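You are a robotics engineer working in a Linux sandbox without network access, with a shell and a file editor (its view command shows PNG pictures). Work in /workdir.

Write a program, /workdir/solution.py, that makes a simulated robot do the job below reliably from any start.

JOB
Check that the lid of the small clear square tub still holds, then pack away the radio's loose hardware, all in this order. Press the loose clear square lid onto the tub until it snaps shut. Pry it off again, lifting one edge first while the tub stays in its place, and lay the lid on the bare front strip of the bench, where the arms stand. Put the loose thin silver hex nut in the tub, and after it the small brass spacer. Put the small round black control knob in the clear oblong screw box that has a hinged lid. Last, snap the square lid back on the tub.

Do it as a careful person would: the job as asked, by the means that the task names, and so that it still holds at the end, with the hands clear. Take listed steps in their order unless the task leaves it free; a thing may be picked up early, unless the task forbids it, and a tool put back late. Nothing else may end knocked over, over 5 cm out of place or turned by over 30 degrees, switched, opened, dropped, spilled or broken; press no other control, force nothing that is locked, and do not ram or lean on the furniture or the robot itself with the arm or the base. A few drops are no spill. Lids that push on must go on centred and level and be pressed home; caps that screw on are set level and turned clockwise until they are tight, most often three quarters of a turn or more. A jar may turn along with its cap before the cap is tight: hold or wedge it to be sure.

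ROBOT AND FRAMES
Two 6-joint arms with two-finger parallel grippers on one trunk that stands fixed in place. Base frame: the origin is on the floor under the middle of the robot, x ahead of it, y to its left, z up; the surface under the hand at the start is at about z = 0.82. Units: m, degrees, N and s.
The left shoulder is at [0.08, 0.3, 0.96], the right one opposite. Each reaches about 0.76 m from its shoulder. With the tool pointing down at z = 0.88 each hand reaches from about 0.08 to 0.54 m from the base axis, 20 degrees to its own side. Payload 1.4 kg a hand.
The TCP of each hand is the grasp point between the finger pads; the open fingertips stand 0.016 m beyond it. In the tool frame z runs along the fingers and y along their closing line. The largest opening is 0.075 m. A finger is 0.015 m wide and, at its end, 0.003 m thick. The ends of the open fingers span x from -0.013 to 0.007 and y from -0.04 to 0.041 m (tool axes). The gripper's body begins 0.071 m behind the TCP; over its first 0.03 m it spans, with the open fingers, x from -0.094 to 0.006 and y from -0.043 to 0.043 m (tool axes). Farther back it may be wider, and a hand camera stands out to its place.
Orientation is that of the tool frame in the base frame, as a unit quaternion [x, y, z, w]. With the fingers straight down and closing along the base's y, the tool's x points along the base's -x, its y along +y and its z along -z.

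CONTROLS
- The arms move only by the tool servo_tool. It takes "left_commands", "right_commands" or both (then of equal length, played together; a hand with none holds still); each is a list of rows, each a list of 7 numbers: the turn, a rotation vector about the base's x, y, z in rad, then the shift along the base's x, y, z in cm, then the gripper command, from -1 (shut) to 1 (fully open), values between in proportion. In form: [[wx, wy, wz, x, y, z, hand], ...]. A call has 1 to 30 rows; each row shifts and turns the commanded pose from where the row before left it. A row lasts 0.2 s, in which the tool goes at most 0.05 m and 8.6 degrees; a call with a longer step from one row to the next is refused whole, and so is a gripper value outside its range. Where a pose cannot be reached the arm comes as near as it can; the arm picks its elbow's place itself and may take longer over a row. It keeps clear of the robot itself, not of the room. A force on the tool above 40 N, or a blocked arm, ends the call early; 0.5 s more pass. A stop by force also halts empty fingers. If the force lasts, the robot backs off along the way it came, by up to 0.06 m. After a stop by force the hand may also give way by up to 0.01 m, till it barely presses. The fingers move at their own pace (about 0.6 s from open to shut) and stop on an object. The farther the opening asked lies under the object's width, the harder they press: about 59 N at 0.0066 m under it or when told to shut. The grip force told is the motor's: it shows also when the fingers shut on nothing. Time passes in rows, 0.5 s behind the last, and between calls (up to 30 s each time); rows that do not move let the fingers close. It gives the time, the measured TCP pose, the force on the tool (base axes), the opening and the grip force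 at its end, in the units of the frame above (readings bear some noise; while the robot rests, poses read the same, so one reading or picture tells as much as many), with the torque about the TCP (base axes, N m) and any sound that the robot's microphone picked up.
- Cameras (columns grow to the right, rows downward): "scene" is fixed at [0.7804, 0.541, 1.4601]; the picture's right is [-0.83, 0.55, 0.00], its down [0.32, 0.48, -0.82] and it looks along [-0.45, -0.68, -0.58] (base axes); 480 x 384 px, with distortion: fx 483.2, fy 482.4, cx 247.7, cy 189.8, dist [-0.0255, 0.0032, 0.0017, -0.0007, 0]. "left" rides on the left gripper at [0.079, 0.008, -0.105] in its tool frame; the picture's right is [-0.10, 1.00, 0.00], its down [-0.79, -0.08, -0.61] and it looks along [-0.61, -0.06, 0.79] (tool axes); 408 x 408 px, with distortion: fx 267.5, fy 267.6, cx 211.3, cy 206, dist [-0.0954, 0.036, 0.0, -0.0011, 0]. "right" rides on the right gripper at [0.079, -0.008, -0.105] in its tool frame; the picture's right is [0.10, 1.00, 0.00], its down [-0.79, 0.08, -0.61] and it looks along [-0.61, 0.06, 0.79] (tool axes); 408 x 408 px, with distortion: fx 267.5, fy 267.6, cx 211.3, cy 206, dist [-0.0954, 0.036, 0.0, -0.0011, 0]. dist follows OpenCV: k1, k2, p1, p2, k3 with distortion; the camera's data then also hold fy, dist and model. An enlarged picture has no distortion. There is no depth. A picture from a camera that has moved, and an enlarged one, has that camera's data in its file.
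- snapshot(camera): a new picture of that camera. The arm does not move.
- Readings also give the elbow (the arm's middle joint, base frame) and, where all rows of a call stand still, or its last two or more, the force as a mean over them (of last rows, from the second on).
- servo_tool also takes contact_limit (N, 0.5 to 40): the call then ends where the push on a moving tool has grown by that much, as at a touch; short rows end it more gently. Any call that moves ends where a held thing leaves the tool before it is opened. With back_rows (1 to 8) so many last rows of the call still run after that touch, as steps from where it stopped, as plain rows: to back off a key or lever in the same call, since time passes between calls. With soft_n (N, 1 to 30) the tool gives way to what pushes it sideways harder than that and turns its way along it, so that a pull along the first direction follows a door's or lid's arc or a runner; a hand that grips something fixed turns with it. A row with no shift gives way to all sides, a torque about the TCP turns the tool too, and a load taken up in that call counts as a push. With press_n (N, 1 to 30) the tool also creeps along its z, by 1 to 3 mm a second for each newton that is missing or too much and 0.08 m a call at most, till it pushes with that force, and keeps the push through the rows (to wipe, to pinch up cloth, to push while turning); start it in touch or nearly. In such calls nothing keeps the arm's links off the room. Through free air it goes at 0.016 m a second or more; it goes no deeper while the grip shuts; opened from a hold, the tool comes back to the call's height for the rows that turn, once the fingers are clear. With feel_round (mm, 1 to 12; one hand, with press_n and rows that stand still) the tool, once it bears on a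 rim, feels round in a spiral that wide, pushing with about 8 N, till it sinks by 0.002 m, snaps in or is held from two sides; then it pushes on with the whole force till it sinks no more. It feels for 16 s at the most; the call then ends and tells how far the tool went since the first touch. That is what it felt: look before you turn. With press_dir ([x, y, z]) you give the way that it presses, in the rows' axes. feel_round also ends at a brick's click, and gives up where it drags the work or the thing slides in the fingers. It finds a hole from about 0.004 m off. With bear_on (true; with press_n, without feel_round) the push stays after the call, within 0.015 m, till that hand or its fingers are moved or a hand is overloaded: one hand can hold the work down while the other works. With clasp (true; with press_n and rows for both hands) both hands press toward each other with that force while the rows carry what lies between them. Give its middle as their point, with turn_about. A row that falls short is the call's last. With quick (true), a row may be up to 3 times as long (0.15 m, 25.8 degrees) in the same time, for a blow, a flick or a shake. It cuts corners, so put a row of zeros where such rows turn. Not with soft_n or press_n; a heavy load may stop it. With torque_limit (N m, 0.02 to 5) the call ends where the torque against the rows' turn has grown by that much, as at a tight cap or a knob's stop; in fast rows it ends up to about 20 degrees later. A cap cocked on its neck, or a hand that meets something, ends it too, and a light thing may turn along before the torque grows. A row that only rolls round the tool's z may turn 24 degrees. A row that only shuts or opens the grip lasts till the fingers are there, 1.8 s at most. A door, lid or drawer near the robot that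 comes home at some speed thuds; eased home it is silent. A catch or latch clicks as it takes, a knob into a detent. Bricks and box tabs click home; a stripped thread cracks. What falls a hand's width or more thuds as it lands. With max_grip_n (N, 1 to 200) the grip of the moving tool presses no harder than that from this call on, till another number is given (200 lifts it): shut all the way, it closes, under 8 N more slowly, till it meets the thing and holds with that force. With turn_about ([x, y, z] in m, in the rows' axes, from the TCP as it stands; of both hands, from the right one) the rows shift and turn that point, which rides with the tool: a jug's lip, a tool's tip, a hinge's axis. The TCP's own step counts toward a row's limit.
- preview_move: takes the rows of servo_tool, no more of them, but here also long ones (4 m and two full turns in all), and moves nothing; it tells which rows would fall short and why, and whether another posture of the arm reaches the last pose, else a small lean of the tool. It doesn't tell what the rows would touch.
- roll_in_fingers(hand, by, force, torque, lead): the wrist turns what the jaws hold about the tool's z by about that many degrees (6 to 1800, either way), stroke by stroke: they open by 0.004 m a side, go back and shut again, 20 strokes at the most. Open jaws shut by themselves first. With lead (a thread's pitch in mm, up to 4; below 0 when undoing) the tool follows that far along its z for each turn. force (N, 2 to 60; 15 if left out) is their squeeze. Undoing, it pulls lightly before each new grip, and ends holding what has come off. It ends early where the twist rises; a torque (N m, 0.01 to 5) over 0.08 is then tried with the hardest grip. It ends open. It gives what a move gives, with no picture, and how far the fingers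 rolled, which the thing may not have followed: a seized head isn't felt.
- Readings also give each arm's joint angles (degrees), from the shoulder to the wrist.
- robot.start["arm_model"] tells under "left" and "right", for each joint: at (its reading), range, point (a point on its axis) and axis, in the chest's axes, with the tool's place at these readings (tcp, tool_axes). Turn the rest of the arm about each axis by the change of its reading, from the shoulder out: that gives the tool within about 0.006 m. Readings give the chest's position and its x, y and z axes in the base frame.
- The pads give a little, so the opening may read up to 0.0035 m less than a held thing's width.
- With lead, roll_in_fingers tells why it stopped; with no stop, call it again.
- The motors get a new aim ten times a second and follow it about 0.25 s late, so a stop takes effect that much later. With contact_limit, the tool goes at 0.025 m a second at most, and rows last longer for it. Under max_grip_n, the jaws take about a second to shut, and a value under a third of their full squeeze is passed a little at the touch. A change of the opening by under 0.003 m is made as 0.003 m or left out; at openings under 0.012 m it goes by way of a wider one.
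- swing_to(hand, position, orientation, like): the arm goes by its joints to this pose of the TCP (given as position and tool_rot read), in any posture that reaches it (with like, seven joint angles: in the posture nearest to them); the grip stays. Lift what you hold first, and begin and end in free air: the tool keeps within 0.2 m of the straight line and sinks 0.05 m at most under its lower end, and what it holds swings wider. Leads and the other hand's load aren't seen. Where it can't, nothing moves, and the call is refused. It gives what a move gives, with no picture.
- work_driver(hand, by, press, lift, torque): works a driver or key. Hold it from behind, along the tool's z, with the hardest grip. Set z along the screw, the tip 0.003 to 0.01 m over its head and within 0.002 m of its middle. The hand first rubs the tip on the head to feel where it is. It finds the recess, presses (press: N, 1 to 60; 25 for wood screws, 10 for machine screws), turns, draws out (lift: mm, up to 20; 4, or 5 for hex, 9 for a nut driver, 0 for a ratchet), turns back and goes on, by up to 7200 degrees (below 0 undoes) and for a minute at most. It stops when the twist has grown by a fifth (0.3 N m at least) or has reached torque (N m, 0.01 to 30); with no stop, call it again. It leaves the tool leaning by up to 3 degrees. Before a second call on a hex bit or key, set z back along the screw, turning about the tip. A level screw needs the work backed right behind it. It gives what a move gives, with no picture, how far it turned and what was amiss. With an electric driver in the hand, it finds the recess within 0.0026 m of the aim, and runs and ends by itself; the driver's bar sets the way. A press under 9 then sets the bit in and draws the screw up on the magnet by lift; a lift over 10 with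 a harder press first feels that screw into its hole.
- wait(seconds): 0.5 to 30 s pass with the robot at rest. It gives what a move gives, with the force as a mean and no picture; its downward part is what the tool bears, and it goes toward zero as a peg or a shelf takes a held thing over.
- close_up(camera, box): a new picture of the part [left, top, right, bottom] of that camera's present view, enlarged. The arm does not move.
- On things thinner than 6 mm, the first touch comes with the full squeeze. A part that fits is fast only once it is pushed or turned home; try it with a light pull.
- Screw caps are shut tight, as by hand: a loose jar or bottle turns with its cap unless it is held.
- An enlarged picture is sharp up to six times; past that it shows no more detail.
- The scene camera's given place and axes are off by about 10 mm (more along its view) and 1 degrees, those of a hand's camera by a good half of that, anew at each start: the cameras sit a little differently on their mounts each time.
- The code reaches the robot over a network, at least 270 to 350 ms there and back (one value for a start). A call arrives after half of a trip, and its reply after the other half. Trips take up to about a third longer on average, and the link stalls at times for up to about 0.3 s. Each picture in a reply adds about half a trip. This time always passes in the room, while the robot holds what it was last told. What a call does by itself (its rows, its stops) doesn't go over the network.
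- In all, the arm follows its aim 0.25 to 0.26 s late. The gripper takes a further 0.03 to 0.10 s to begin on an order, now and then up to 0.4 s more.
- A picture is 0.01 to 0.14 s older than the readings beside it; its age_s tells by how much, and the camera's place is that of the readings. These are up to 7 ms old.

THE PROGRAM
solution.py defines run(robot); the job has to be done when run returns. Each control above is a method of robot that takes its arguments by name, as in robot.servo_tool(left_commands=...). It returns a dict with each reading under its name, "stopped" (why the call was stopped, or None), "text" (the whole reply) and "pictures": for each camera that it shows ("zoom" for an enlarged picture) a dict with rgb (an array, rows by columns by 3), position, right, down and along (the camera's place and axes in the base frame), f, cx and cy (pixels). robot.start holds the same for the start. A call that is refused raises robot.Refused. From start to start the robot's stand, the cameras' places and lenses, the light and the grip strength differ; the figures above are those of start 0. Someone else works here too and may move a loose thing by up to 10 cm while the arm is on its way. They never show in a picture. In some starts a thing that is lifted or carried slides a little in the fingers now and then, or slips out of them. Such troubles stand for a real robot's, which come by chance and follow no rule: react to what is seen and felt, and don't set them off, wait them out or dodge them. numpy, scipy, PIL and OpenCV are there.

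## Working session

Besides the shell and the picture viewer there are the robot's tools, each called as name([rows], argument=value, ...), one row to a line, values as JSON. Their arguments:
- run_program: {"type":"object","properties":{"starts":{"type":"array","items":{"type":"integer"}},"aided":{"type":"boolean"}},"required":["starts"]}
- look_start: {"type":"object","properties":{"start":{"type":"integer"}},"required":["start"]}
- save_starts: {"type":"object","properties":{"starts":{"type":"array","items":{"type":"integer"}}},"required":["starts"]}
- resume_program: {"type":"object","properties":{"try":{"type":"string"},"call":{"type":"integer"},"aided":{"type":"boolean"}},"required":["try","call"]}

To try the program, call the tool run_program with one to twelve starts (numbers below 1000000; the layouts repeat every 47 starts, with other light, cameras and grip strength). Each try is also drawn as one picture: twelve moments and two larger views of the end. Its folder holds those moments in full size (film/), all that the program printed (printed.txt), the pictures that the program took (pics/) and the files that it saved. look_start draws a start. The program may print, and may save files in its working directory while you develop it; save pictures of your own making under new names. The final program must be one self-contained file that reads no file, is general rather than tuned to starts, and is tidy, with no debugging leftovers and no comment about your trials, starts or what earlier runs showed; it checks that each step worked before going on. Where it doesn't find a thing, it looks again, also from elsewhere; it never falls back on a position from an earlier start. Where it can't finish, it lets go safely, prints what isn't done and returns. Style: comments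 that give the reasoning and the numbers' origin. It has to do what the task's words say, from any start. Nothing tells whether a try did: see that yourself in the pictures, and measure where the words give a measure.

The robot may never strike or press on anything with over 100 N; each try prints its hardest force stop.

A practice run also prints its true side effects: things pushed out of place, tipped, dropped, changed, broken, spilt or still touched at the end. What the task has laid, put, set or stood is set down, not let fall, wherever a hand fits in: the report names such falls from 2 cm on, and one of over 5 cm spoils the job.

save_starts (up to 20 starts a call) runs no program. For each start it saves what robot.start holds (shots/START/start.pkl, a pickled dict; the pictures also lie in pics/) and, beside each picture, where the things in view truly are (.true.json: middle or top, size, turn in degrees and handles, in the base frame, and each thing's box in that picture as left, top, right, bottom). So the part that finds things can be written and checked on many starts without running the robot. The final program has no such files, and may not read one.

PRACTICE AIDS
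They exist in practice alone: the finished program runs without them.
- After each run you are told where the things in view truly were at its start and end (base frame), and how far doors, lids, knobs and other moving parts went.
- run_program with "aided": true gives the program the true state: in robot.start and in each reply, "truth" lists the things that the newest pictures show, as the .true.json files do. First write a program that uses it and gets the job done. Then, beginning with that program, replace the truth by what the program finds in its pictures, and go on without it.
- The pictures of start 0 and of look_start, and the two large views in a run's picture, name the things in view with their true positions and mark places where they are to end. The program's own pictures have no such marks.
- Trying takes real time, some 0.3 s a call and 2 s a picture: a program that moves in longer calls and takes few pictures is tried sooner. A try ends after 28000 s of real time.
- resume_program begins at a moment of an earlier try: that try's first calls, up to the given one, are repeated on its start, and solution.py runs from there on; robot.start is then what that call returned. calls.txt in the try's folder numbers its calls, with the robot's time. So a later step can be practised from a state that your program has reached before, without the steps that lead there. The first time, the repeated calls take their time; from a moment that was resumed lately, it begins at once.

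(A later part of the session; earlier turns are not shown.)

```bash
cd /workdir; cat src/40_job.py
```

```text
# ------------------------------------------------------------------ the job

# Where the left hand looks from (x, y, lean), 0.13 m over the bench; the right hand mirrors them.
# Together they see all that the hands can reach, and each shares speckle with its neighbours.
LOOKOUTS = [(0.36, 0.28, 0), (0.29, 0.27, 0), (0.29, 0.10, 0), (0.40, 0.10, 10), (0.48, 0.11, 22), (0.47, 0.27, 15)]
HOVER = 0.045                # of the fingertips over the bench: above the tub, with the bench in clear view
SHUT_HEIGHT = 0.0252         # of the tub with its lid snapped on; a loose lid lies 3 mm higher
TRIES = 4                    # of each step


def lookouts(arm):
    return [(np.array([x, y * arm.side, 0.95]), tool_axes(0, lean)) for x, y, lean in LOOKOUTS]


def hover(point, R, height=HOVER):
    """A TCP over a point, and a little past it so that the fingers do not hide what lies there."""
    return pinch(point + UP * height + np.cross(R[:, 1], UP) * 0.015, R)


def pry_grips(shut, along, edge):
    """The poses of the hand that lifts the lid's edge towards `edge`, and of the one that holds the tub.

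    They come from the two ends of `along`, leaning 45 degrees, which leaves 13 mm between their
    bodies. The lifter's tips end 2 mm under the lid's skirt. The lid overhangs the tub, so the holder
    is rolled by 12 degrees: one pad takes the wall low down under the edge that is to rise, the
    other the opposite side at the lid's height."""
    corner = np.array([TIP_HALF, 0, TIP])
    lifter = tool_axes(heading(-along), 45)
    holder = turn(np.cross(UP, edge) * np.radians(12)) @ tool_axes(heading(along), 45)
    low, high = edge * 0.03 + UP * 0.004, -edge * 0.0315 + UP * 0.0245
    middle = low - holder[:, 1] * ((low - high) @ holder[:, 1]) / 2
    return ((shut.foot + along * 0.021 + UP * 0.0185 - lifter @ corner, lifter),
            (shut.foot - along * 0.02 + middle - holder @ corner, holder))


class Load:
    """A thing in a hand: where its foot is and how it is turned, in tool axes."""

    def __init__(self, thing, arm, foot, axes):
        p, R = arm.pose()
        self.thing, self.foot, self.axes = thing, R.T @ (foot - p), R.T @ axes

    def pose_for(self, foot, yaw):
        """The tool's pose that has the thing level at this place."""
        R = about("z", yaw) @ self.axes.T
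        return foot - R @ self.foot, R

    def points(self):
        return self.foot + np.array(list(product((-0.5, 0, 0.5), (-0.5, 0, 0.5), [0]))) * self.thing.size @ self.axes.T


class Job:
    def __init__(self, link):
        self.link, self.bench = link, BenchMap()
        self.arms = [Arm(name, link, self.bench) for name in ("left", "right")]
        self.parked = {arm: False for arm in self.arms}
        square = range(0, 360, 90)
        self.tub = Thing("tub", (0.06, 0.06, TUB_HEIGHT), TUB_HEIGHT, TUB_RIM.find, 0.55)
        self.shut = Thing("shut tub", (0.063, 0.063, SHUT_HEIGHT), SHUT_HEIGHT, LID_FACE.find, 0.65)
        self.lid = Thing("lid", (0.063, 0.063, LID_HEIGHT), LID_HEIGHT, LID_FACE.find, 0.8, [(a, 0.063) for a in square])
        self.nut = Thing("nut", (0.016, 0.016, 0.002), 0.002, find_nut, 0.6, [(a, 0.014) for a in range(0, 360, 60)])
        self.spacer = Thing("spacer", (0.02, 0.006, 0.006), 0.003, find_spacer, 0.76,
                            [(a, 0.02 if a % 180 else 0.006) for a in square])
        self.knob = Thing("knob", (0.017, 0.017, 0.014), 0.007, find_knob, 0.78, [(a, 0.017) for a in range(0, 360, 20)])
        self.box = Thing("screw box", (0.081, 0.057, BOX_HEIGHT), BOX_HEIGHT, BOX_RIM.find, 0.5)
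        self.loose = [self.tub, self.lid, self.nut, self.spacer, self.knob]
        self.clutter = self.scene = self.front = None
        self.snapped = False

    # ---- looking

    def survey(self):
        """Map the bench, learn how the arms' readings err, and find everything."""
        shots = []
        for arm in self.arms:
            arm.grip(OPEN)
            for number, pose in enumerate(lookouts(arm)):
                self.go(arm, *pose)
                if number == 0:
                    arm.calibrate_camera()
                shots.append((arm, pose, arm.snapshot(), arm.joints(), *arm.read()))
            self.park(arm)
        views = [shot[2] for shot in shots]
        self.bench.build(views)
        shots = [shot for shot in shots if any(frame.view is shot[2] for frame in self.bench.frames)]
        views = [shot[2] for shot in shots]

        # The map's scale comes from the readings, to 1.5 %. The tub's size in a sharp picture mends it.
        seen, (arm, pose, *_) = max(((self.tub.spot(shot[2]), shot) for shot in shots), key=lambda pair: pair[0].score)
        self.learn_from(shots)
        self.go(arm, *pose)
        view = arm.look()
        seen = self.tub.spot(arm.zoom(view, seen.centre, 0.05), seen.centre, 0.01)
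        if view.located and seen.score > 0.8:
            self.bench.rescale(1 - seen.rise[2] / (view.t[2] - seen.centre[2]), np.r_[seen.centre[:2], BENCH])
            self.learn_from(shots)
        self.park(arm)

        self.locate_scene_camera()
        for thing in self.loose:
            if not thing.accept(max((thing.spot(view) for view in views), key=lambda seen: seen.score)):
                self.find(thing)
        behind = [self.scene_view([0.7, y, BENCH]) for y in (0, -0.18, 0.18)]
        if not self.box.accept(max((self.box.spot(view) for view in behind), key=lambda seen: seen.score)):
            self.find(self.box)
        self.clutter = Clutter(views + behind + [self.scene], self.loose)
        self.front = np.percentile(self.bench.shared[:, 0], 0.5)

    def learn_from(self, shots):
        for arm in self.arms:
            arm.errors = []
        for arm, _, *sight in shots:
            arm.learn(*sight)

    def locate_scene_camera(self):
        self.scene = View(self.link.call("snapshot", camera="scene")["pictures"]["scene"])
        for y in (0, -0.12, 0.12):
            view = zoom(self.link, "scene", self.scene, np.array([0.45, y, BENCH]), 0.1)
            if self.bench.locate(view):
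                self.scene.R, self.scene.t = view.R, view.t
                return

    def scene_view(self, centre, radius=0.13):
        return zoom(self.link, "scene", self.scene, np.array(centre), radius)

    def watch(self, arm, thing):
        """Look for a thing with a hand's camera: closely where it was, else all over the picture."""
        view = arm.look()
        if thing.seen:
            close = arm.zoom(view, thing.seen.centre, thing.size[0] * 0.65 + 0.015)
            if thing.accept(thing.spot(close, thing.seen.centre, 0.015)):
                if not view.located:                 # then its size tells the camera's height
                    arm.rest[:3] -= thing.seen.rise
                return True
        return thing.accept(thing.spot(view))

    def find(self, thing):
        """Look for a thing that is not where it was: with the scene camera, then from all lookouts."""
        last = thing.foot if thing.seen else np.array([0.45, 0, BENCH])
        if thing.accept(thing.spot(self.scene_view(last), last)):
            return
        places = [(arm, p, R) for arm in self.arms for p, R in lookouts(arm)]
        for arm, p, R in sorted(places, key=lambda place: np.linalg.norm(place[1] - last)):
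            self.travel(arm, p, R)
            if self.watch(arm, thing):
                return
        raise Failed(f"the {thing.name} is nowhere to be seen")

    def still_there(self, arm, thing):
        """Look at a thing from above it; if it has gone elsewhere, find it, and say no."""
        before = thing.seen
        if not self.watch(arm, thing):
            self.find(thing)
            return False
        return np.linalg.norm(thing.seen.centre - before.centre) < 0.012

    # ---- moving

    def clearance(self, points, skip=()):
        held = [arm.load.thing for arm in self.arms if arm.load]
        distances = [thing.distance(points) for thing in self.loose if thing.seen and thing not in [*skip, *held]]
        return np.min(distances + [self.clutter.distance(points) if self.clutter else points[:, 2] - BENCH - 0.05])

    def rate(self, arm, p, R, gap, skip=()):
        """How good a pose is for work: up to 1 each for room in the joints and about the hand."""
        room = arm.room(p, R)
        if room > 2:
            room = min(room, arm.room(hover(p, R), R))
        if room <= 2:
            return -np.inf
        return min(room / 20, 1) + min(self.clearance(hand_points(gap) @ R.T + p, skip) / 0.012, 1)

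    def go(self, arm, p, R):
        self.parked[arm] = False
        arm.move(p, R, pace=0.03, by_joints=True)

    def travel(self, arm, p, R, alone=True):
        """Go up, across at the lowest height that clears everything, and down to a pose."""
        for other in self.arms:
            if alone and other is not arm:
                self.park(other)
        body = np.r_[hand_points(arm.gap()), arm.load.points() if arm.load else np.zeros((0, 3))]
        for height in (0.035, 0.05, 0.07, 0.1):
            ends = [(place + UP * max(0, BENCH + height - place[2] - (body @ axes[2]).min()), axes)
                    for place, axes in (arm.pose(), (p, R))]
            postures = [arm.posture(*end) for end in ends]
            if any(q is None for q in postures):
                continue
            swept = np.concatenate([body @ axes.T + place for place, axes in map(arm.pose_at, np.linspace(*postures, 15))])
            if min(self.clearance(swept), swept[:, 2].min() - BENCH - 0.01) > 0.01:
                break
        if ends[0][0][2] > arm.pose()[0][2] + 0.001:
            arm.move(*ends[0], pace=0.015)
        self.go(arm, *ends[1])
        if ends[1][0][2] > p[2]:
            arm.move(p, R, pace=0.015)
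        self.check_load(arm)

    def park(self, arm):
        """Out of the other arm's way and out of the scene camera's sight of the work."""
        if not self.parked[arm]:
            self.travel(arm, np.array([0.3, 0.36 * arm.side, 0.95]), tool_axes(), alone=False)
            self.parked[arm] = True

    # ---- holding

    def check_load(self, arm):
        if arm.load and arm.gap() < arm.load.thing.size[1] * 0.9 - 0.003:
            raise Failed(f"the {arm.load.thing.name} has slipped out of the fingers")

    def release(self, arm, opening):
        """Open the fingers; the thing is then taken to lie under them."""
        if arm.load:
            p, R = arm.pose()
            thing, place = arm.load.thing, p + R @ arm.load.foot
            thing.seen = Seen([*place[:2], thing.level], heading(R @ arm.load.axes[:, 0]))
        arm.load = None
        arm.grip(min(opening, OPEN))

    def choose_grip(self, thing, arms, leans, goals):
        """The arm, the hand's axes and the width that serve best both here and at one of the goals."""
        options = []
        for arm, lean in product(arms, leans):
            there = goals(arm, lean)
            for angle, width in thing.grips if there > -np.inf else ():
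                R = tool_axes(thing.seen.yaw + angle, lean)
                here = self.rate(arm, pinch(thing.foot, R), R, min(width + 0.014, OPEN), [thing])
                # Among equals: the lean named first, the narrower grip, the nearer arm.
                liking = -0.005 * abs(lean - leans[0]) - 5 * width + 0.3 * arm.side * thing.foot[1]
                options.append((here + there + liking, arm, angle, lean, width))
        if not options or max(option[0] for option in options) == -np.inf:
            raise Failed(f"no hand can take the {thing.name} and bring it to its place")
        return max(options, key=lambda option: option[0])[1:]

    def pick(self, thing, leans, goals, arms=None, above=-0.005, force=20):
        """Take a thing from the bench with the fingertips this far above it. A command below the bench
        presses them on it with 2 N or so, which a flat thing needs. Returns the arm."""
        for _ in range(TRIES):
            arm, angle, lean, width = self.choose_grip(thing, arms or self.arms, leans, goals)
            yaw = thing.seen.yaw + angle
            arm.grip(OPEN)
            self.travel(arm, hover(thing.foot, tool_axes(yaw, lean)), tool_axes(yaw, lean))
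            if self.still_there(arm, thing):
                break
        else:
            raise Failed(f"the {thing.name} cannot be made out from close by")
        if self.tub.holds(thing.foot):
            raise Failed(f"the {thing.name} lies in the tub")
        R = tool_axes(nearest_angle(thing.seen.yaw, yaw, 360 / len(thing.grips)), lean)
        arm.grip(min(width + 0.014, OPEN))
        near = pinch(thing.foot + UP * max(above, 0.004), R)
        arm.move(near + UP * 0.015, R)
        arm.move(near, R, pace=0.006)
        arm.settle(near, R, flat=0.001, degrees=0.7)
        if above < 0:
            arm.move(pinch(thing.foot + UP * above, R), R, pace=0.003)
        arm.grip(0.0, max_grip_n=force)
        if not width - 0.0035 < arm.gap() < width + 0.004:
            raise Failed(f"the fingers have not caught the {thing.name}")
        arm.load = Load(thing, arm, thing.foot, thing.seen.axes())
        arm.load.foot[1] = 0                         # the closing fingers centre it
        return arm

    def lay_down(self, arm):
        """Lay what a hand holds on a free place of the bench's bare front strip."""
        load, (here, axes) = arm.load, arm.pose()
        yaw, options = heading(axes @ load.axes[:, 0]), []
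        for back, y, swing in product((0.085, 0.11), np.arange(-0.24, 0.25, 0.04), (0, -20, 20)):
            foot = np.array([self.front + back, y, BENCH])
            p, R = load.pose_for(foot + UP * 0.001, yaw + swing)
            p = p + UP * max(0, pinch(foot + UP * 0.001, R)[2] - p[2])       # the tips may stand out below it
            # 0.08 m from all else leaves room for the open fingers, and for two hands at the tub.
            free = min(self.clearance(np.array([foot + UP * 0.002])) / 0.08, 1)
            score = self.rate(arm, p, R, OPEN) + 2 * free - np.linalg.norm(p - here) - 8 * back - 0.003 * abs(swing)
            options.append((score, p, R))
        _, p, R = max(options, key=lambda option: option[0])
        self.travel(arm, p + UP * 0.015, R)
        arm.look()
        arm.move(p, R, pace=0.005)
        self.release(arm, arm.gap() + 0.012)
        arm.move(p + UP * HOVER, R)

    def let_go(self):
        """Bring both hands to rest, empty and clear of everything, from whatever they were doing."""
        for arm in self.arms:
            arm.unwind()
            if arm.load and arm.gap() < arm.load.thing.size[1] * 0.9 - 0.003:
                self.release(arm, 0.012)
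            elif not arm.load and arm.opening == 0:
                arm.grip(min(arm.gap() + 0.012, OPEN))
        for arm in sorted(self.arms, key=lambda arm: bool(arm.load)):
            if arm.load:
                self.lay_down(arm)
            self.park(arm)
            arm.grip(OPEN)

    # ---- the steps

    def over_tub(self, arm, lean, gap, yaws):
        """The best rating, and the hand's axes, for reaching down to the tub at one of these headings."""
        point = self.tub.foot + UP * (TUB_HEIGHT if gap > 0.06 else 0.004)
        options = [tool_axes(self.tub.seen.yaw + yaw, lean) for yaw in yaws]
        return max(((self.rate(arm, pinch(point, R), R, gap, [self.tub]), R) for R in options), key=lambda pair: pair[0])

    def close_tub(self):
        """Take the lid and press it on the tub till it snaps."""
        if not self.snapped:
            arm = self.pick(self.lid, (25, 15, 35), lambda arm, lean: self.over_tub(arm, lean, OPEN, range(0, 360, 90))[0],
                            force=40)
            for _ in range(3):
                if self.press_on(arm):
                    break
            else:
                raise Failed("the lid does not snap on")
            self.snapped = True
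            self.release(arm, OPEN)
            p, R = arm.pose()
            arm.move(hover(self.tub.foot + UP * TUB_HEIGHT, R, 0.035), R)
            self.shut.seen = Seen(self.tub.foot + UP * SHUT_HEIGHT, self.tub.seen.yaw)
            self.watch(arm, self.shut)

    def measure_lid(self, arm, view):
        """Bring the lid's pose in the hand up to date."""
        (p, R), load = arm.pose(), arm.load
        axes = R @ load.axes
        top = p + R @ load.foot + axes[:, 2] * LID_HEIGHT
        close = arm.zoom(view, top, 0.052)
        fit = fit_tilted_lid(close, top, axes, R[:, 1])
        if fit is None:
            raise Failed("the lid sits askew in the fingers")
        arm.load = Load(self.lid, arm, fit[0] - fit[1][:, 2] * LID_HEIGHT, fit[1])
        return close

    def press_on(self, arm):
        """Centre the held lid over the tub and press. Tells whether it snapped."""
        def above(height):
            return arm.load.pose_for(self.tub.foot + UP * (TUB_HEIGHT + height), nearest_angle(self.tub.seen.yaw, yaw, 90))

        for _ in range(TRIES):
            yaw = max(self.tub.seen.yaw + np.arange(0, 360, 90),
                      key=lambda yaw: self.rate(arm, *arm.load.pose_for(self.tub.foot + UP * TUB_HEIGHT, yaw), OPEN, [self.tub]))
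            p, R = above(0.025)
            self.travel(arm, p + np.cross(R[:, 1], UP) * 0.015, R)
            if self.still_there(arm, self.tub):
                break
        else:
            raise Failed("the tub cannot be made out from close by")
        # From here the tub's rim shows through the lid, so one picture measures both.
        arm.move(*above(0.012), pace=0.01)
        close = self.measure_lid(arm, arm.look())
        seen = self.tub.spot(close, self.tub.foot, 0.004)
        if seen.score > 0.7:
            self.tub.seen = seen
        arm.move(*above(0.002), pace=0.004)
        arm.settle(*above(0.002))
        arm.settle(*above(-0.0005), high=0.001)
        # It takes 12 to 16 N; a lid that has not snapped at twice that stands on the rim.
        self.link.heard = ""
        for _ in range(7):
            snapped = "snap" in self.link.heard
            arm.push(-UP * 4, self.tub.foot + UP * TUB_HEIGHT)
            if snapped or arm.pose()[0][2] < above(-0.022)[0][2]:
                break
        snapped = "snap" in self.link.heard
        arm.unwind()
        return snapped

    def open_tub(self):
        """Pry the lid off and lay it on the front strip."""
        if self.snapped:
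            arm = self.pry()
        else:
            arm = self.pick(self.lid, (25, 15, 35), lambda arm, lean: 0, force=40)
        self.lay_down(arm)
        self.check_on_bench(arm, self.lid)

    def check_on_bench(self, arm, thing):
        R = tool_axes(heading(np.cross(arm.pose()[1][:, 1], UP)), 25)
        self.travel(arm, hover(thing.foot, R), R)
        if not self.watch(arm, thing):
            self.find(thing)
        if thing.foot[0] > self.front + 0.15:
            raise Failed(f"the {thing.name} does not lie on the front strip")

    def pry(self):
        """One hand holds the tub while the other rolls the lid up about one edge. Returns the latter."""
        def grips():
            axes = about("z", nearest_angle(self.shut.seen.yaw, yaw, 90))
            return pry_grips(self.shut, axes[:, 0], axes[:, 1] * side)

        options = []
        for yaw, side, (lifter, holder) in product(nearest_angle(self.shut.seen.yaw, 90, 90) + np.array([0, 180]), (-1, 1),
                                                   (self.arms, self.arms[::-1])):
            score = min(self.rate(arm, *pose, OPEN, [self.tub, self.lid]) for arm, pose in zip((lifter, holder), grips()))
            options.append((score + 0.05 * lifter.side, yaw, side, lifter, holder))
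        score, yaw, side, lifter, holder = max(options, key=lambda option: option[0])
        if score == -np.inf:
            raise Failed("the two hands cannot both reach the tub")
        # Each hand goes by its own sight of the lid, in which its own errors cancel.
        poses = []
        for number, arm in enumerate((lifter, holder)):
            p, R = grips()[number]
            self.travel(arm, p + UP * 0.055 - np.cross(R[:, 1], UP) * 0.02, R, alone=arm is lifter)
            there = self.still_there(arm, self.shut)
            self.tub.seen = Seen(self.shut.foot + UP * TUB_HEIGHT, self.shut.seen.yaw)
            if not there:
                raise Failed("the tub has been moved")
            poses.append(grips()[number])
        for arm, (p, R) in zip((lifter, holder), poses):
            arm.move(p - R[:, 2] * 0.025, R)
            arm.move(p, R, pace=0.008)
            arm.settle(p, R, flat=0.001, high=0.001, degrees=1)
        # The lifter shuts first: the holder's slanted grip would tip a tub that stands free.
        lifter.grip(0.0, max_grip_n=200)
        holder.grip(0.0, max_grip_n=30)
        if min(lifter.gap(), holder.gap()) < 0.055:
            raise Failed("the fingers have not caught the tub")
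        load = Load(self.lid, lifter, self.shut.foot + UP * (SHUT_HEIGHT - LID_HEIGHT), self.shut.seen.axes())
        along, edge, _ = about("z", nearest_angle(self.shut.seen.yaw, yaw, 90)).T * [[1], [side], [1]]
        holder.push(-UP * 10, self.shut.foot + edge * 0.015 - along * 0.01)
        self.link.heard = ""
        for step in range(8):
            lifter.swivel(np.cross(edge, UP) * np.radians(4), self.shut.foot - edge * 0.03 + UP * TUB_HEIGHT)
            if step >= 4 and "pop" in self.link.heard:
                break
        else:
            raise Failed("the lid does not come off")
        self.snapped, lifter.load = False, load
        p, R = lifter.pose()
        lifter.move(p + UP * 0.02 + along * 0.005, R, pace=0.007)
        holder.unwind()
        holder.grip(OPEN)
        p, R = holder.pose()
        holder.move(p - R[:, 2] * 0.04, R, pace=0.01)
        return lifter

    def pack(self, part, offset):
        """Put a small part on the tub's floor, this far from its middle so that the parts lie apart."""
        yaws = range(-180, 180, 30)
        if part in self.loose and not self.tub.holds(part.foot):
            arm = self.pick(part, (10, 0, 20, 30, 40), lambda arm, lean: self.over_tub(arm, lean, 0.025, yaws)[0])
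            lean = np.degrees(np.arccos(-arm.pose()[1][2, 2]))
            for _ in range(TRIES):
                R = self.over_tub(arm, lean, 0.025, yaws)[1]
                self.travel(arm, hover(self.tub.foot, R), R)
                if self.still_there(arm, self.tub):
                    break
            else:
                raise Failed("the tub cannot be made out from close by")
            # The floor is 1 mm thick and the hand comes to rest within 1.5 mm: 2 mm of fall are left.
            p = pinch(self.tub.foot + R[:, 1] * offset + UP * 0.0035, R)
            arm.move(p + UP * 0.03, R)
            arm.move(p, R, pace=0.006)
            arm.settle(p, R, flat=0.003, degrees=2)
            self.check_load(arm)
            self.release(arm, arm.gap() + 0.008)
            arm.move(p + UP * 0.035, R, pace=0.01)
            arm.grip(OPEN)
            arm.move(hover(self.tub.foot, R), R)
            if not self.watch(arm, part):
                self.find(part)
            if not self.tub.holds(part.foot):
                raise Failed(f"the {part.name} has not landed in the tub")
        self.loose.remove(part)

    def pack_knob(self):
        """Put the knob in the screw box, from as low as the hand can get."""
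        knob, box = self.knob, self.box
        plans = [(plan_drop(arm, np.array([0, 0, 0.012]), box, self.clutter), arm) for arm in self.arms]
        reach = {arm: -40 * plan[2] for plan, arm in plans if plan and plan[2] < 0.05}
        # Held by its upper part, it stands out beyond the tips, which adds to the reach.
        arm = self.pick(knob, (25, 15, 35, 45), lambda arm, lean: reach[arm], list(reach), above=0.004)
        plan = plan_drop(arm, arm.load.foot + arm.load.axes[:, 2] * 0.007, box, self.clutter)
        if plan is None:
            raise Failed("the screw box is out of reach")
        p, R, _ = plan
        self.travel(arm, p + UP * 0.05, R)
        arm.move(p + UP * 0.012, R, pace=0.008)
        arm.settle(p + UP * 0.012, R, flat=0.002, high=0.003, degrees=1, tries=4)
        arm.move(p, R, pace=0.004)
        arm.settle(p, R, flat=0.002, degrees=1, tries=4)
        self.check_load(arm)
        self.release(arm, 0.027)
        arm.move(p + UP * 0.06, R, pace=0.01)
        self.park(arm)
        seen = knob.spot(self.scene_view(box.foot, 0.06), box.foot, 0.04)
        if seen.score < 0.5 or not box.holds(seen.centre):
            raise Failed("the knob has not landed in the screw box")
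        self.loose.remove(knob)

    def steps(self):
        return [("look over the bench", self.survey),
                ("snap the lid on the tub", self.close_tub),
                ("pry the lid off and lay it on the front strip", self.open_tub),
                ("put the nut in the tub", lambda: self.pack(self.nut, -0.008)),
                ("put the spacer in the tub", lambda: self.pack(self.spacer, 0.008)),
                ("put the knob in the screw box", self.pack_knob),
                ("snap the lid back on the tub", self.close_tub)]

    def attempt(self, name, step):
        """Do a step, beginning anew after each mishap. Tells whether it got done."""
        for _ in range(TRIES):
            try:
                step()
                return True
            except (Failed, self.link.robot.Refused) as trouble:
                print(f"Trouble while trying to {name}: {trouble}.")
                self.come_to_rest()
        return False

    def come_to_rest(self):
        for _ in range(2):                           # a thing may slip while it is being laid down
            try:
                return self.let_go()
            except (Failed, self.link.robot.Refused) as trouble:
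                print(f"Trouble while letting go: {trouble}.")


def run(robot):
    job = Job(Link(robot))
    steps = job.steps()
    while steps and job.attempt(*steps[0]):
        steps.pop(0)
    job.come_to_rest()
    print("Not done: " + "; ".join(name for name, _ in steps) + "." if steps else "All done.")
```

```bash
cd /workdir; cat src/20_arms.py
```

```text
# ------------------------------------------------------------------ arms

OPEN = 0.075                 # the largest opening
TIP = 0.016                  # the fingertips stand this far beyond the TCP ...
TIP_HALF = 0.006             # ... and end in an edge that runs this far to either side along the tool's x
# How far each joint rests behind its command for friction, from moving it to and fro.
DEAD_BAND = np.radians([0.2, 0.65, 0.35, 0.25, 0.2, 0.25])
STIFFNESS = np.array([80, 80, 80, 10, 10, 10.0])     # N m/rad, from pressing on the bench


def damped_solve(jacobian, step):
    return np.linalg.solve(jacobian.T @ jacobian + 1e-6 * np.eye(6), jacobian.T @ step)


class Link:
    """The connection to the robot, with its newest readings and what it has heard."""

    def __init__(self, robot):
        self.robot, self.readings, self.heard = robot, robot.start, ""

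    def call(self, name, **arguments):
        reply = getattr(self.robot, name)(**arguments)
        if "left_position" in reply:
            self.readings = reply
        self.heard += str(reply.get("heard", "")) + " "
        return reply


class Kinematics:
    """One arm's chain as robot.start describes it. Angles are in rad."""

    def __init__(self, model, chest):
        self.used = [i for i, axis in enumerate(model["axis"]) if any(axis)]
        self.at = np.radians(model["at"])[self.used]
        self.low, self.high = np.radians(model["range"])[self.used].T
        self.axes = np.array(model["axis"])[self.used]
        self.axes /= np.linalg.norm(self.axes, axis=1, keepdims=True)
        self.points = np.array(model["point"])[self.used] + chest
        self.tcp = np.array(model["tcp"]) + chest
        self.tool = Rotation.from_matrix(np.transpose(model["tool_axes"])).as_matrix()
        # The elbow is straight at 14 degrees; beyond, the arm would fold the other way.
        self.low[2] = np.radians(15)

    def forward(self, q):
        """The TCP, the tool's axes, and the Jacobian (rows: shift, then turn)."""
        R, t, axes, points = np.eye(3), np.zeros(3), [], []
        for axis, point, step in zip(self.axes, self.points, turn(self.axes * (q - self.at)[:, None])):
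            axes.append(R @ axis)
            points.append(R @ point + t)
            R, t = R @ step, t + R @ (point - step @ point)
        tcp = R @ self.tcp + t
        return tcp, R @ self.tool, np.c_[np.cross(axes, tcp - np.array(points)), axes].T

    def inverse(self, p, R, q=None):
        """Joint angles within the limits that give this pose, or None."""
        q = self.at if q is None else q
        for _ in range(60):
            here, axes, jacobian = self.forward(q)
            miss = np.r_[p - here, turn_between(axes, R)]
            if np.abs(miss).max() < 2e-5:
                return q
            step = damped_solve(jacobian, miss)
            q = np.clip(q + step / max(1, np.abs(step).max() / 0.3), self.low, self.high)
        return None

    def many(self, postures):
        """The TCP and the tool's axes for each row of joint angles."""
        R, t = np.eye(3), np.zeros(3)
        for axis, point, angles in zip(self.axes, self.points, (postures - self.at).T):
            step = turn(axis * angles[:, None])
            R, t = R @ step, t + (R @ (point - step @ point)[..., None])[..., 0]
        return R @ self.tcp + t, R @ self.tool


def find_fingertip(view, side):
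    """Where the outline of an open finger ends, on the plane of the tips. `view` is in tool axes."""
    step = 0.0001
    grid = level_grid(np.array([0.004, side * 0.039, TIP]), 0.018, step)
    patch = view.sample(view.gray, grid)
    dark, light = np.percentile(patch, 4), np.percentile(patch[:, 200:], 60)
    _, labels, stats, _ = cv2.connectedComponentsWithStats((blur(patch, 2) < (dark + light) / 2).astype(np.uint8))
    finger = labels == 1 + np.argmax(stats[1:, cv2.CC_STAT_AREA])
    end = np.flatnonzero(finger.sum(axis=0) >= 10)[-1]
    return grid[0, 0] + np.array([end, np.nonzero(finger[:, max(end - 20, 0):end + 1])[0].mean(), 0]) * step


class Arm:
    """One arm. All poses that go in and out are true ones over the bench map, not readings."""

    def __init__(self, name, link, bench):
        self.name, self.link, self.bench = name, link, bench
        self.side = 1 if name == "left" else -1
        self.chain = Kinematics(link.readings["arm_model"][name], np.array(link.readings["chest position"]))
        self.opening, self.load = OPEN, None
        self.wound = []                              # the steps of the pushes that it now exerts
        self.slack = np.zeros(6)                     # command minus reading of each joint
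        self.errors = []                             # (regressors, true minus read pose) at each picture
        self.weights, self.rest = np.zeros(15), np.zeros(6)
        p, R = self.read()
        told_R, told_t = View(link.readings["pictures"][name]).told
        self.camera = R.T @ told_R, R.T @ (told_t - p)   # in tool axes

    # ---- readings

    def reading(self, what):
        return np.array(self.link.readings[f"{self.name}_{what}"], float)

    def read(self):
        return self.reading("position"), Rotation.from_quat(self.reading("tool_rot")).as_matrix()

    def joints(self):
        """The joint angles; they are told to 0.1 degrees only, so the finer pose refines them."""
        told = np.radians(self.reading("joint angles"))[self.chain.used]
        p, R = self.read()
        here, axes, jacobian = self.chain.forward(told)
        return told + damped_solve(jacobian, np.r_[p - here, turn_between(axes, R)])

    def gap(self):
        return float(self.reading("finger_gap"))

    def regressors(self, q):
        """How the true pose departs from the read one for: an offset in each joint, sag in the three
        that bear weight, a shift of the whole arm, and a turn of the hand. Scaled to likely sizes."""
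        p, R, jacobian = self.chain.forward(q)
        weight_torque = np.r_[-UP, np.cross(R @ [-0.044, 0, -0.12], -UP)] @ jacobian
        return np.c_[jacobian * 0.03, (jacobian * weight_torque)[:, 1:4] * 0.05,
                     np.eye(6, 3) * 0.01, np.r_[np.zeros((3, 3)), R] * 0.01]

    def error(self, q):
        return self.regressors(q) @ self.weights + self.rest

    def pose(self):
        p, R = self.read()
        error = self.error(self.joints())
        return p + error[:3], turn(error[3:]) @ R

    def pose_at(self, q):
        p, R, _ = self.chain.forward(q)
        error = self.error(q)
        return p + error[:3], turn(error[3:]) @ R

    def posture(self, p, R):
        """The joint angles at which the tool truly has this pose, or None."""
        q = self.joints()
        for _ in range(3):
            error = self.error(q)
            q = self.chain.inverse(p - error[:3], turn(-error[3:]) @ R, q)
            if q is None:
                break
        return q

    def room(self, p, R):
        """Degrees that the joint nearest to its end has left at this pose; -1 if out of reach."""
        q = self.posture(p, R)
        return -1 if q is None else np.degrees(np.minimum(q - self.chain.low, self.chain.high - q).min())

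    # ---- pictures

    def snapshot(self):
        """A picture, posed by the readings as corrected so far."""
        p, R = self.pose()
        picture = self.link.call("snapshot", camera=self.name)["pictures"][self.name]
        return View(picture, (R @ self.camera[0], p + R @ self.camera[1]))

    def look(self):
        """A picture, posed by the bench map where that can be done; the arm learns from it."""
        view = self.snapshot()
        view.located = self.bench.locate(view)
        if view.located:
            self.learn(view, self.joints(), *self.read())
        return view

    def zoom(self, view, centre, radius):
        """An enlarged picture around a point, from where `view` was just taken."""
        return zoom(self.link, self.name, view, centre, radius)

    def learn(self, view, q, read_p, read_R):
        """Refit the error model, and make it exact at the pose of this newest picture."""
        R = view.R @ self.camera[0].T
        error = np.r_[view.t - R @ self.camera[1] - read_p, turn_between(read_R, R)]
        self.errors.append((self.regressors(q), error))
        A, b = (np.concatenate([entry[k] / (POSE_NOISE[:, None] if k == 0 else POSE_NOISE)
                                for entry in self.errors]) for k in (0, 1))
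        self.weights = np.linalg.solve(A.T @ A + np.eye(A.shape[1]), A.T @ b)
        self.rest = error - self.regressors(q) @ self.weights

    def calibrate_camera(self):
        """Find where the camera truly sits on the hand, from the open fingertips in its picture."""
        view = self.snapshot()
        view.R, view.t = R, t = self.camera
        close = self.zoom(view, np.array([0.004, 0, TIP]), 0.062)
        seen = (np.array([find_fingertip(close, side) for side in (-1, 1)]) - t) @ R
        # The outline ends at this corner of a finger: the mean over many mounts of the camera.
        corners = np.array([[0.0066, side * (self.gap() / 2 + 0.0018), 0.014] for side in (-1, 1)])

        def misfit(x):
            local = (corners - t - x[3:]) @ turn(x[:3]) @ R
            return np.r_[(local[:, :2] / local[:, 2:] - seen[:, :2] / seen[:, 2:]).ravel() / 0.001,
                         x / np.repeat([0.006, 0.005], 3)]

        x = least_squares(misfit, np.zeros(6), x_scale=0.01).x
        self.camera = turn(x[:3]) @ R, t + x[3:]

    # ---- moves

    def play(self, steps, **options):
        """Send steps (shift in m, then turn in rad) as rows, and keep account of how far the command
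        then leads each joint."""
        q = self.joints() + self.slack
        p, R, _ = self.chain.forward(q)
        for step in steps:
            p, R = p + step[:3], turn(step[3:]) @ R
        grip = float(np.clip(2 * self.opening / OPEN - 1, -1, 1))
        rows = [[*map(float, step[3:]), *map(float, step[:3] * 100), grip] for step in steps]
        for first in range(0, len(rows), 30):
            reply = self.link.call("servo_tool", **{f"{self.name}_commands": rows[first:first + 30]}, **options)
            if reply["stopped"]:
                self.slack, self.wound = np.zeros(6), []
                raise Failed(f"the {self.name} arm was stopped: {reply['stopped']}")
        command = self.chain.inverse(p, R, q)
        self.slack = np.zeros(6) if command is None else command - self.joints()

    def swivel(self, spin, point):
        """Turn the command about a point, whatever the arm does: for a move in contact."""
        lever = self.pose()[0] - point
        self.play([np.r_[turn(spin) @ lever - lever, spin] / 2] * 2)

    def steps_between(self, start, goal, count):
        """Steps of the tool that take all joints evenly from `start` to `goal`."""
        poses = [self.chain.forward(q)[:2] for q in np.linspace(start, goal, count + 1)]
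        return np.array([np.r_[b[0] - a[0], turn_between(a[1], b[1])] for a, b in zip(poses, poses[1:])])

    def push(self, force, point):
        """Add a force, acting at a point of the work, to what the arm exerts.

        The joints are springs. A command straight into the work would push mostly sideways and bend
        the soft wrist, so each joint is wound up by just the torque that this force needs."""
        q = self.joints()
        wind = np.r_[force, np.cross(point - self.pose()[0], force)] @ self.chain.forward(q)[2] / STIFFNESS
        wind += np.clip(self.take_up(wind, 1.0), -np.abs(wind), np.abs(wind))
        steps = self.steps_between(q + self.slack, q + self.slack + wind, 4)
        self.wound += list(steps)
        self.play(steps)

    def unwind(self):
        """Take all pushes back."""
        steps, self.wound = self.wound, []
        if steps:
            self.play([-step for step in reversed(steps)])

    def move(self, p, R, pace=0.02, by_joints=False):
        """Go to a pose on a straight line or, for long ways, evenly in all joints.

        Friction holds each joint back by its dead band, so the command leads it by as much."""
        start, goal = self.joints(), self.posture(p, R)
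        if goal is None:
            raise Failed(f"the {self.name} arm cannot reach {np.round(p, 3)}")
        (here, axes, jacobian), (aim_p, aim_R, last_jacobian) = self.chain.forward(start), self.chain.forward(goal)
        way = np.r_[aim_p - here, turn_between(axes, aim_R)]
        count = int(max(np.linalg.norm(way[:3]) / pace, np.linalg.norm(way[3:]) / (4 * pace), 1) + 0.999)
        if by_joints:
            steps, ahead = self.steps_between(start, goal, count), goal - start
        else:
            steps, ahead = np.tile(way / count, (count, 1)), damped_solve(last_jacobian, way)
        early = min(count, 2)
        steps[:early] += jacobian @ self.take_up(ahead, 1.0) / early
        self.play(steps)
        self.slack = np.clip(self.slack, -3 * DEAD_BAND, 3 * DEAD_BAND)

    def take_up(self, ahead, share):
        """What each joint's command must gain before that joint starts to move towards `ahead`."""
        sign = np.sign(ahead) * (np.abs(ahead) > np.radians(0.05))
        return sign * np.maximum(share * DEAD_BAND - sign * self.slack, 0)

    def miss(self, p, R):
        here, axes = self.pose()
        return np.r_[p - here, turn_between(axes, R)]

    def settle(self, p, R, flat=0.0005, high=0.0015, degrees=0.5, tries=12):
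        """Creep up on a nearby pose until within the tolerances; tells whether it got there.

        The joints stick and slip by a few tenths of a degree, at random, so this takes small steps
        that leave alone what is good enough already, and stops at the first good reading."""
        tolerance = np.r_[flat, flat, high, np.full(3, np.radians(degrees))]
        for _ in range(tries):
            miss = self.miss(p, R) / tolerance
            if np.abs(miss).max() < 1:
                return True
            jacobian = self.chain.forward(self.joints())[2]
            scaled = jacobian / tolerance[:, None]
            # Joints with much friction are spared, and steps fall 30 % short: a slip overshoots.
            ahead = 0.7 * np.linalg.solve(scaled.T @ scaled + np.diag((DEAD_BAND / 4.4e-5) ** 2), scaled.T @ miss)
            self.play([jacobian @ (ahead + self.take_up(ahead, 0.7))])
        return np.abs(self.miss(p, R) / tolerance).max() < 1

    def grip(self, opening, **options):
        self.opening = opening
        self.play([np.zeros(6)] * 2, **options)


POSE_NOISE = np.repeat([0.0005, 0.003], 3)       # what play in the joints leaves unexplained: m, rad


def zoom(link, camera, view, centre, radius):
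    """An enlarged picture of the ball about `centre`, posed as `view`, the camera's present one."""
    height, width = view.gray.shape
    u, v = view.project(centre)
    half = np.clip(view.K[0, 0] * radius / ((centre - view.t) @ view.R[:, 2]), height / 12, height / 2 - 1)
    wide = half * width / height
    u, v = np.clip(u, wide, width - 1 - wide), np.clip(v, half, height - 1 - half)
    box = [int(u - wide), int(v - half), int(u + wide), int(v + half)]
    return View(link.call("close_up", camera=camera, box=box)["pictures"]["zoom"], (view.R, view.t))
```

```bash
cd /workdir; cat dev/log.py dev/p1.py dev/t4.py; cat runs/019_start24/printed.txt | head -80
```

```text
# ================= dev harness
import pickle, time, traceback, os
np.set_printoptions(precision=1, suppress=True, linewidth=200)
REC=[]; TRUTH={}; T0=time.time(); LINK=[None]
NAMES={'tub':'clear nut tub','shut tub':'clear tub lid','lid':'clear tub lid','nut':'thin hex nut','spacer':'brass spacer','knob':'spare control knob','screw box':'clear screw box'}
def now(): l=LINK[0]; return f"#{l.count} {l.readings['time_s']:.0f}s"
def rec(tag,view,**k):
    REC.append(dict(tag=f"{LINK[0].count}{tag}",rgb=view.rgb.astype(np.uint8),K=view.K,dist=view.dist,R=view.R.copy(),t=view.t.copy(),told=view.told,truth=dict(TRUTH),**k))
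def tr(name):
    t=TRUTH.get(NAMES[name]); return f"[true {np.array(t['centre'])*1e3} y{t.get('yaw')} t{t.get('tilt')} z{t.get('foot_top_z')}]" if t else ''
_call=Link.call
def call(s,name,**k):
    r=_call(s,name,**k); s.count=getattr(s,'count',0)+1
    for t in r.get('truth') or []: TRUTH[t['name']]=t
    if r.get('heard'): print('  ',now(),'HEARD',r['heard'])
    if r.get('stopped'): print('  ',now(),'STOPPED',r['stopped'])
    for line in r.get('text','').split('\n'):
        if any(w in line.lower() for w in ('short','reach','slid','left the')): print('   text:',line[:200])
    return r
Link.call=call; Link.count=0
def wrap(cls,name,before=None,after=None):
    f=getattr(cls,name) if cls else globals()[name]
    def g(*a,**k):
        if before: before(*a,**k)
        r=f(*a,**k)
        if after: after(r,*a,**k)
        return r
    g.__name__=name
    if cls: setattr(cls,name,g)
    else: globals()[name]=g
def rel(a,p,R):
    m=-a.miss(p,R); return f"{m[:3]*1e3} {np.degrees(m[3:])}"
def pose(a):
    p,R=a.pose(); return f"{a.name[0]} {p*1e3} h{heading(np.cross(R[:,1],UP)):.0f} l{np.degrees(np.arccos(-R[2,2])):.0f} tip{(p[2]+min((R@[s*TIP_HALF,0,TIP])[2] for s in(-1,1))-BENCH)*1e3:.1f}"
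def a_look(v,a): rec('look'+a.name[0],v); (not v.located) and print('  ',now(),'NOT LOCATED',pose(a))
wrap(Arm,'look',after=a_look)
wrap(None,'zoom',after=lambda v,link,cam,*a:rec('zoom'+cam[0],v))
wrap(Arm,'snapshot')
wrap(Thing,'accept',after=lambda ok,t,s:print('  ',now(),'see',t.name,'ok' if ok else 'NO',f"{s.score:.2f} {s.centre*1e3} y{s.yaw:.1f} rise{s.rise[2]*1e3:.1f}",tr(t.name)))
wrap(Arm,'settle',after=lambda ok,a,p,R,**k:print('  ',now(),'settle',a.name[0],bool(ok),rel(a,p,R)))
wrap(Arm,'grip',after=lambda r,a,o,**k:o<.07 and print('  ',now(),f'grip {o*1e3:.0f} gap {a.gap()*1e3:.1f}',pose(a),'F',a.reading('wrist_force')))
wrap(Arm,'push',after=lambda r,a,*x:print('  ',now(),'push',pose(a),'F',a.reading('wrist_force')))
wrap(Arm,'unwind',before=lambda a:setattr(a,'_w',bool(a.wound)),after=lambda r,a:a._w and print('  ',now(),'unwound',pose(a),'F',a.reading('wrist_force')))
def peek(*names):
    if TRUTH and JOB[0].scene: JOB[0].scene_view(JOB[0].tub.foot,.08); return ' '.join(tr(n) for n in names)
    return ''
wrap(Arm,'swivel',after=lambda r,a,*x:print('  ',now(),'swivel',a.reading('wrist_torque'),peek('tub','lid') if PEEK else ''))
wrap(Job,'travel',after=lambda r,j,a,p,R,**k:print('  ',now(),'at',pose(a),'miss',rel(a,p,R)))
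wrap(Job,'choose_grip',after=lambda r,j,t,*a:print('  ',now(),'grip plan',t.name,r[0].name,r[1:]))
wrap(Job,'find',before=lambda j,t:print('  ',now(),'FIND',t.name))
wrap(Job,'measure_lid',before=lambda j,a,v:setattr(a,'_l',a.load),after=lambda r,j,a,v:print('  ',now(),'lid in hand moved',(a.load.foot-a._l.foot)*1e3,np.degrees(turn_between(a._l.axes,a.load.axes)),'est',(a.pose()[0]+a.pose()[1]@a.load.foot)*1e3,tr('lid')))
wrap(BenchMap,'rescale',before=lambda b,f,p:print('   rescale %.4f'%f,len(b.frames)))
wrap(None,'plan_drop',after=lambda r,a,k,*x:print('  ',now(),'drop plan',a.name,k*1e3,r and ('fall %.0f'%(r[2]*1e3),(r[0]+r[1]@k)*1e3,np.degrees(a.posture(*r[:2])) if a.posture(*r[:2]) is not None else None)))
def b_release(j,a,o):
    if a.load and TRUTH and PEEK:
        p,R=a.pose(); c=p+R@(a.load.foot+a.load.axes[:,2]*a.load.thing.size[2]/2); j.scene_view(c,.08); print('  ',now(),'release',a.load.thing.name,'est',c*1e3,tr(a.load.thing.name))
wrap(Job,'release',before=b_release)
class _P(pickle.Pickler):
    def persistent_id(s,o):
        if o is s.robot: return 'robot'
        if isinstance(o,dict) and 'pictures' in o: return 'readings'
        n=getattr(o,'__name__',None)
        if callable(o) and n and globals().get(n) is o and getattr(o,'__module__','')==Link.__module__: return 'c:'+n
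class _U(pickle.Unpickler):
    def persistent_load(s,k): return s.robot if k=='robot' else s.robot.start if k=='readings' else globals()[k[2:]]
View.__getstate__=lambda s:{k:(np.zeros(v.shape,np.uint8) if k=='gray' else v) for k,v in s.__dict__.items() if k!='rgb'}
JOB=[None]; PEEK=True; RESUME=None; STOP=99
def run(robot):
    first=0
    if RESUME:
        u=_U(open(RESUME,'rb')); u.robot=robot; job,first=u.load(); TRUTH.update({t['name']:t for t in robot.start.get('truth') or []})
    else: job=Job(Link(robot))
    LINK[0]=job.link; JOB[0]=job; left=[]
    try:
        steps=job.steps()
        for i in range(first,min(STOP,len(steps))):
            print(now(),'=== STEP',i,steps[i][0],'real %.0f'%(time.time()-T0))
            if i:
                with open(f's{i}.ck','wb') as f: p=_P(f,4); p.robot=robot; p.dump((job,i))
            if not job.attempt(*steps[i]): left=steps[i:]; break
            if i==0: print('   front',job.front)
        job.come_to_rest()
        print(now(),'NOT DONE' if left else 'ALL DONE','real %.0f'%(time.time()-T0))
    except Exception: print(traceback.format_exc())
    finally:
        for r in REC: r['rgb']=cv2.imencode('.png',r['rgb'])[1]
        pickle.dump(dict(rec=REC),open('rec.pkl','wb'))
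def run(robot):
    u=_U(open('/workdir/runs/018_start24/s2.ck','rb')); u.robot=robot; job,_=u.load(); LINK[0]=job.link; JOB[0]=job; job.link.count=96
    A,B=job.arms; foot=np.array([.4188,-.038,BENCH]); edge=np.array([1.,0,0]); along=np.array([0,1.,0])
    A.slack=np.zeros(6); B.slack=np.zeros(6); job.tub.seen=Seen(foot)
    A.grip(0.0,max_grip_n=200); B.grip(0.0,max_grip_n=200); print(peek('tub'), B.reading('grip_force'))
    def st(): print('    A',A.reading('wrist_force'),A.reading('wrist_torque')*10,'B',B.reading('wrist_force'),B.reading('wrist_torque')*10,'gapB %.1f'%(B.gap()*1e3))
    st()
    B.push(-UP*8,foot+edge*.025-along*.015); B.push(-UP*8,foot+edge*.025-along*.015); st(); job.link.heard=''
    for i in range(9):
        A.swivel(np.cross(edge,UP)*np.radians(2.5),foot-edge*.03+UP*.024); st()
        if 'pop' in job.link.heard: break
    for i in range(2):
        A.swivel(np.cross(edge,UP)*np.radians(4),foot-edge*.03+UP*.024); st()
def run(robot):
  try: run2(robot)
  finally: dump()
def run2(robot):
    link,(arms,tub,lid,held)=restore('/workdir/runs/014_start24/e.ck',robot); link.heard=''
    A,B=arms
    sc=View(link.call('snapshot',camera='scene')['pictures']['scene'])
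    def tr(tag): rec(tag,zoom(link,'scene',sc,np.array([.41,-.03,.86]),0.08)); truth('tub')
    A.grip(OPEN); p,R=A.pose(); A.move(p+[0,0,.05],R)
    def see(a,c,yaw,tag):
        v=a.look(); z=a.zoom(v,c,0.05); rec(tag,v); rec(tag+'_zoom',z)
        S=LID_FACE.search(z,c,0.02); c,X,gr,sh=LID_FACE.refine(z,S.centre,S.axes()); print(tag,v.located,c*1e3,'%.2f gr %.2f sh %.2f sc %.2f'%(yaw_of(X),gr*100,sh,S.score)); truth('tub')
        return Seen(c,nearest_angle(yaw_of(X),0,90))
    top=see(A,np.array([.412,-.029,.8452]),0,'lid on')
    def poses(top):
        w,u=top.axes()[:,0],top.axes()[:,1]; foot=top.centre*[1,1,0]+[0,0,BENCH]
        RB=turn(np.cross(UP,w)*np.radians(12))@tool_axes(top.yaw+90,45)
        c1=foot+w*.030-u*.020+UP*.004; c2=foot-w*.0315+UP*.0245; n=RB[:,1]*np.sign(RB[:,1]@w)
        pB=c1-RB@[TIP_HALF,0,TIP]-n*((c1-c2)@n)/2
        RA=tool_axes(top.yaw-90,45); pA=foot+u*.021+UP*.0185-RA@[TIP_HALF,0,TIP]
        return pA,RA,pB,RB,w,u,foot
    pA,RA,pB,RB,w,u,foot=poses(top)
    A.move(pA+u*.06+UP*.08,RA,by_joints=True)
    B.move(pB-u*.01+UP*.06,RB,by_joints=True,pace=.03); show(B,pB,RB,'B hover')
    top=see(B,top.centre,0,'B sees'); pA,RA,pB,RB,w,u,foot=poses(top)
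    B.move(pB-RB[:,2]*.03,RB); show(B,pB,RB,'B near'); v=B.look(); rec('Bnear',v); show(B,pB,RB,f'{v.located}')
    B.move(pB,RB,pace=.008); print(B.settle(pB,RB,flat=.001,high=.001,degrees=1)); show(B,pB,RB,'B there'); tr('B there')
    B.grip(0.0,max_grip_n=30); show(B,pB,RB,'B shut'); tr('B shut')
    A.move(pA+u*.02+UP*.05,RA); show(A,pA,RA,'A hover'); top=see(A,top.centre,0,'A sees'); pA,RA,_,_,w,u,foot=poses(top)
    A.move(pA-RA[:,2]*.02,RA); A.move(pA,RA,pace=.008); print(A.settle(pA,RA,flat=.001,high=.001,degrees=1)); show(A,pA,RA,'A there'); tr('A there')
    A.grip(0.0,max_grip_n=200); show(A,pA,RA,'A shut'); tr('A shut')
    checkpoint('f',link,(arms,top,sc))
    B.push([0,0,-10],foot+w*.015-u*.01); show(B,pB,RB,'B down')
    hinge=foot-w*.030+UP*.024; spin=np.cross(w,UP)*np.radians(4)
    for i in range(7):
        q=A.pose()[0]; A.shift(turn(spin)@(q-hinge)+hinge-q,spin); show(A,pA,RA,'roll'); show(B,pB,RB); tr(f'roll{i}')
    checkpoint('g',link,(arms,top,sc))
   #97 166s grip 0 gap 62.1 l [420.  -10.7 853.6] h-91 l46 tip18.1 F [ 2.  -1.3 -0.4]
   #98 172s grip 0 gap 62.3 r [421.7 -62.4 846. ] h90 l47 tip10.9 F [ 1.1  0.6 -1.3]
[true [419. -39. 833.] y-93.0 t0 z[0.82, 0.845]] 57.7
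    A [ 2.1 -1.2 -0.2] [-0.1  1.1 -0.8] B [ 1.1  0.6 -1.3] [-0.1 -0.6 -0.3] gapB 62.3
   #100 174s push r [421.6 -64.2 843.7] h90 l46 tip8.5 F [0.8 0.7 8. ]
   #101 176s push r [420.2 -64.5 842.1] h89 l46 tip6.9 F [-3.7 -0.1 14.6]
    A [ 1.4 -0.9  0.5] [ 0.4  1.8 -0.6] B [-3.7 -0.1 14.6] [ 2.1 -4.6  0. ] gapB 62.3
   #102 177s swivel [ 0.1  0.6 -0.2] [true [419. -38. 832.] y-92.0 t0 z[0.82, 0.844]] [true [419. -38. 843.] y-91.0 t1 z[0.84, 0.845]]
    A [ 4.7 -0.6  0.7] [ 0.6  6.1 -2.5] B [-2.6 -0.5 15.1] [ 1.1 -6.7  2.3] gapB 62.3
   #104 179s swivel [-0.   1.1 -0.1] [true [418. -37. 832.] y-91.0 t1 z[0.82, 0.845]] [true [418. -37. 843.] y-90.0 t1 z[0.84, 0.846]]
    A [11.8 -5.1 -1. ] [-0.4 11.3 -1.4] B [-2.3 -1.3 15.6] [ 1.1 -9.   2.7] gapB 62.3
   #106 180s swivel [-0.1  1.4 -0. ] [true [417. -36. 832.] y-90.0 t1 z[0.82, 0.845]] [true [417. -36. 843.] y-89.0 t2 z[0.84, 0.847]]
    A [11.6 -5.8 -1.9] [-0.6 13.8 -0.4] B [-3.3 -1.4 16.4] [  1.9 -12.7   3.1] gapB 62.1
   #108 182s swivel [-0.1  1.6 -0.1] [true [417. -36. 833.] y-90.0 t1 z[0.82, 0.845]] [true [417. -36. 843.] y-89.0 t2 z[0.84, 0.847]]
    A [13.3 -6.2 -0.8] [-0.7 15.8 -0.5] B [-3.9 -2.1 15.3] [  1.4 -12.6   2.8] gapB 62.3
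   #110 184s swivel [-0.2  1.6  0. ] [true [417. -35. 833.] y-89.0 t2 z[0.82, 0.846]] [true [417. -35. 844.] y-88.0 t2 z[0.84, 0.847]]
    A [10.6 -3.9 -1.2] [-1.7 15.5  0.2] B [-3.3 -1.  15.9] [  1.  -13.4   1.3] gapB 62.3
   #112 186s swivel [-0.1  1.8  0. ] [true [416. -34. 833.] y-89.0 t2 z[0.82, 0.846]] [true [416. -34. 844.] y-88.0 t3 z[0.84, 0.847]]
    A [13.1 -5.5 -1.7] [-0.5 18.   0.3] B [-3.6 -0.4 15.4] [  2.  -15.4   2.4] gapB 62.3
   #114 188s swivel [-0.2  1.7  0.1] [true [416. -34. 833.] y-89.0 t2 z[0.82, 0.846]] [true [416. -34. 844.] y-88.0 t3 z[0.84, 0.848]]
    A [12.4 -6.7 -3.1] [-2.3 17.4  0.5] B [-4.4 -1.1 15.5] [  3.  -15.2   2.2] gapB 62.3
   #116 190s swivel [-0.1  1.5  0.1] [true [416. -33. 833.] y-89.0 t2 z[0.82, 0.846]] [true [416. -33. 844.] y-88.0 t3 z[0.84, 0.848]]
    A [ 9.6 -4.3 -1.6] [-1.4 15.1  1.5] B [-4.2 -0.4 14.5] [  3.3 -12.3   2.3] gapB 61.8
   #118 193s STOPPED stopped in row 2 (left hand): the held thing left the tool; the commanded pose is now the measured one
   text: stopped in row 2 (left hand): the held thing left the tool; the commanded pose is now the measured one
Traceback (most recent call last):
  File "solution.py", line 1484, in run
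    A.swivel(np.cross(edge,UP)*np.radians(2.5),foot-edge*.03+UP*.024); st()
    ~~~~~~~~^^^^^^^^^^^^^^^^^^^^^^^^^^^^^^^^^^^^^^^^^^^^^^^^^^^^^^^^^
  File "solution.py", line 1412, in g
    r=f(*a,**k)
  File "solution.py", line 429, in swivel
    self.play([np.r_[turn(spin) @ lever - lever, spin] / 2] * 2)
    ~~~~~~~~~^^^^^^^^^^^^^^^^^^^^^^^^^^^^^^^^^^^^^^^^^^^^^^^^^^^
  File "solution.py", line 422, in play
    raise Failed(f"the {self.name} arm was stopped: {reply['stopped']}")
<run_path>.Failed: the left arm was stopped: stopped in row 2 (left hand): the held thing left the tool; the commanded pose is now the measured one
```

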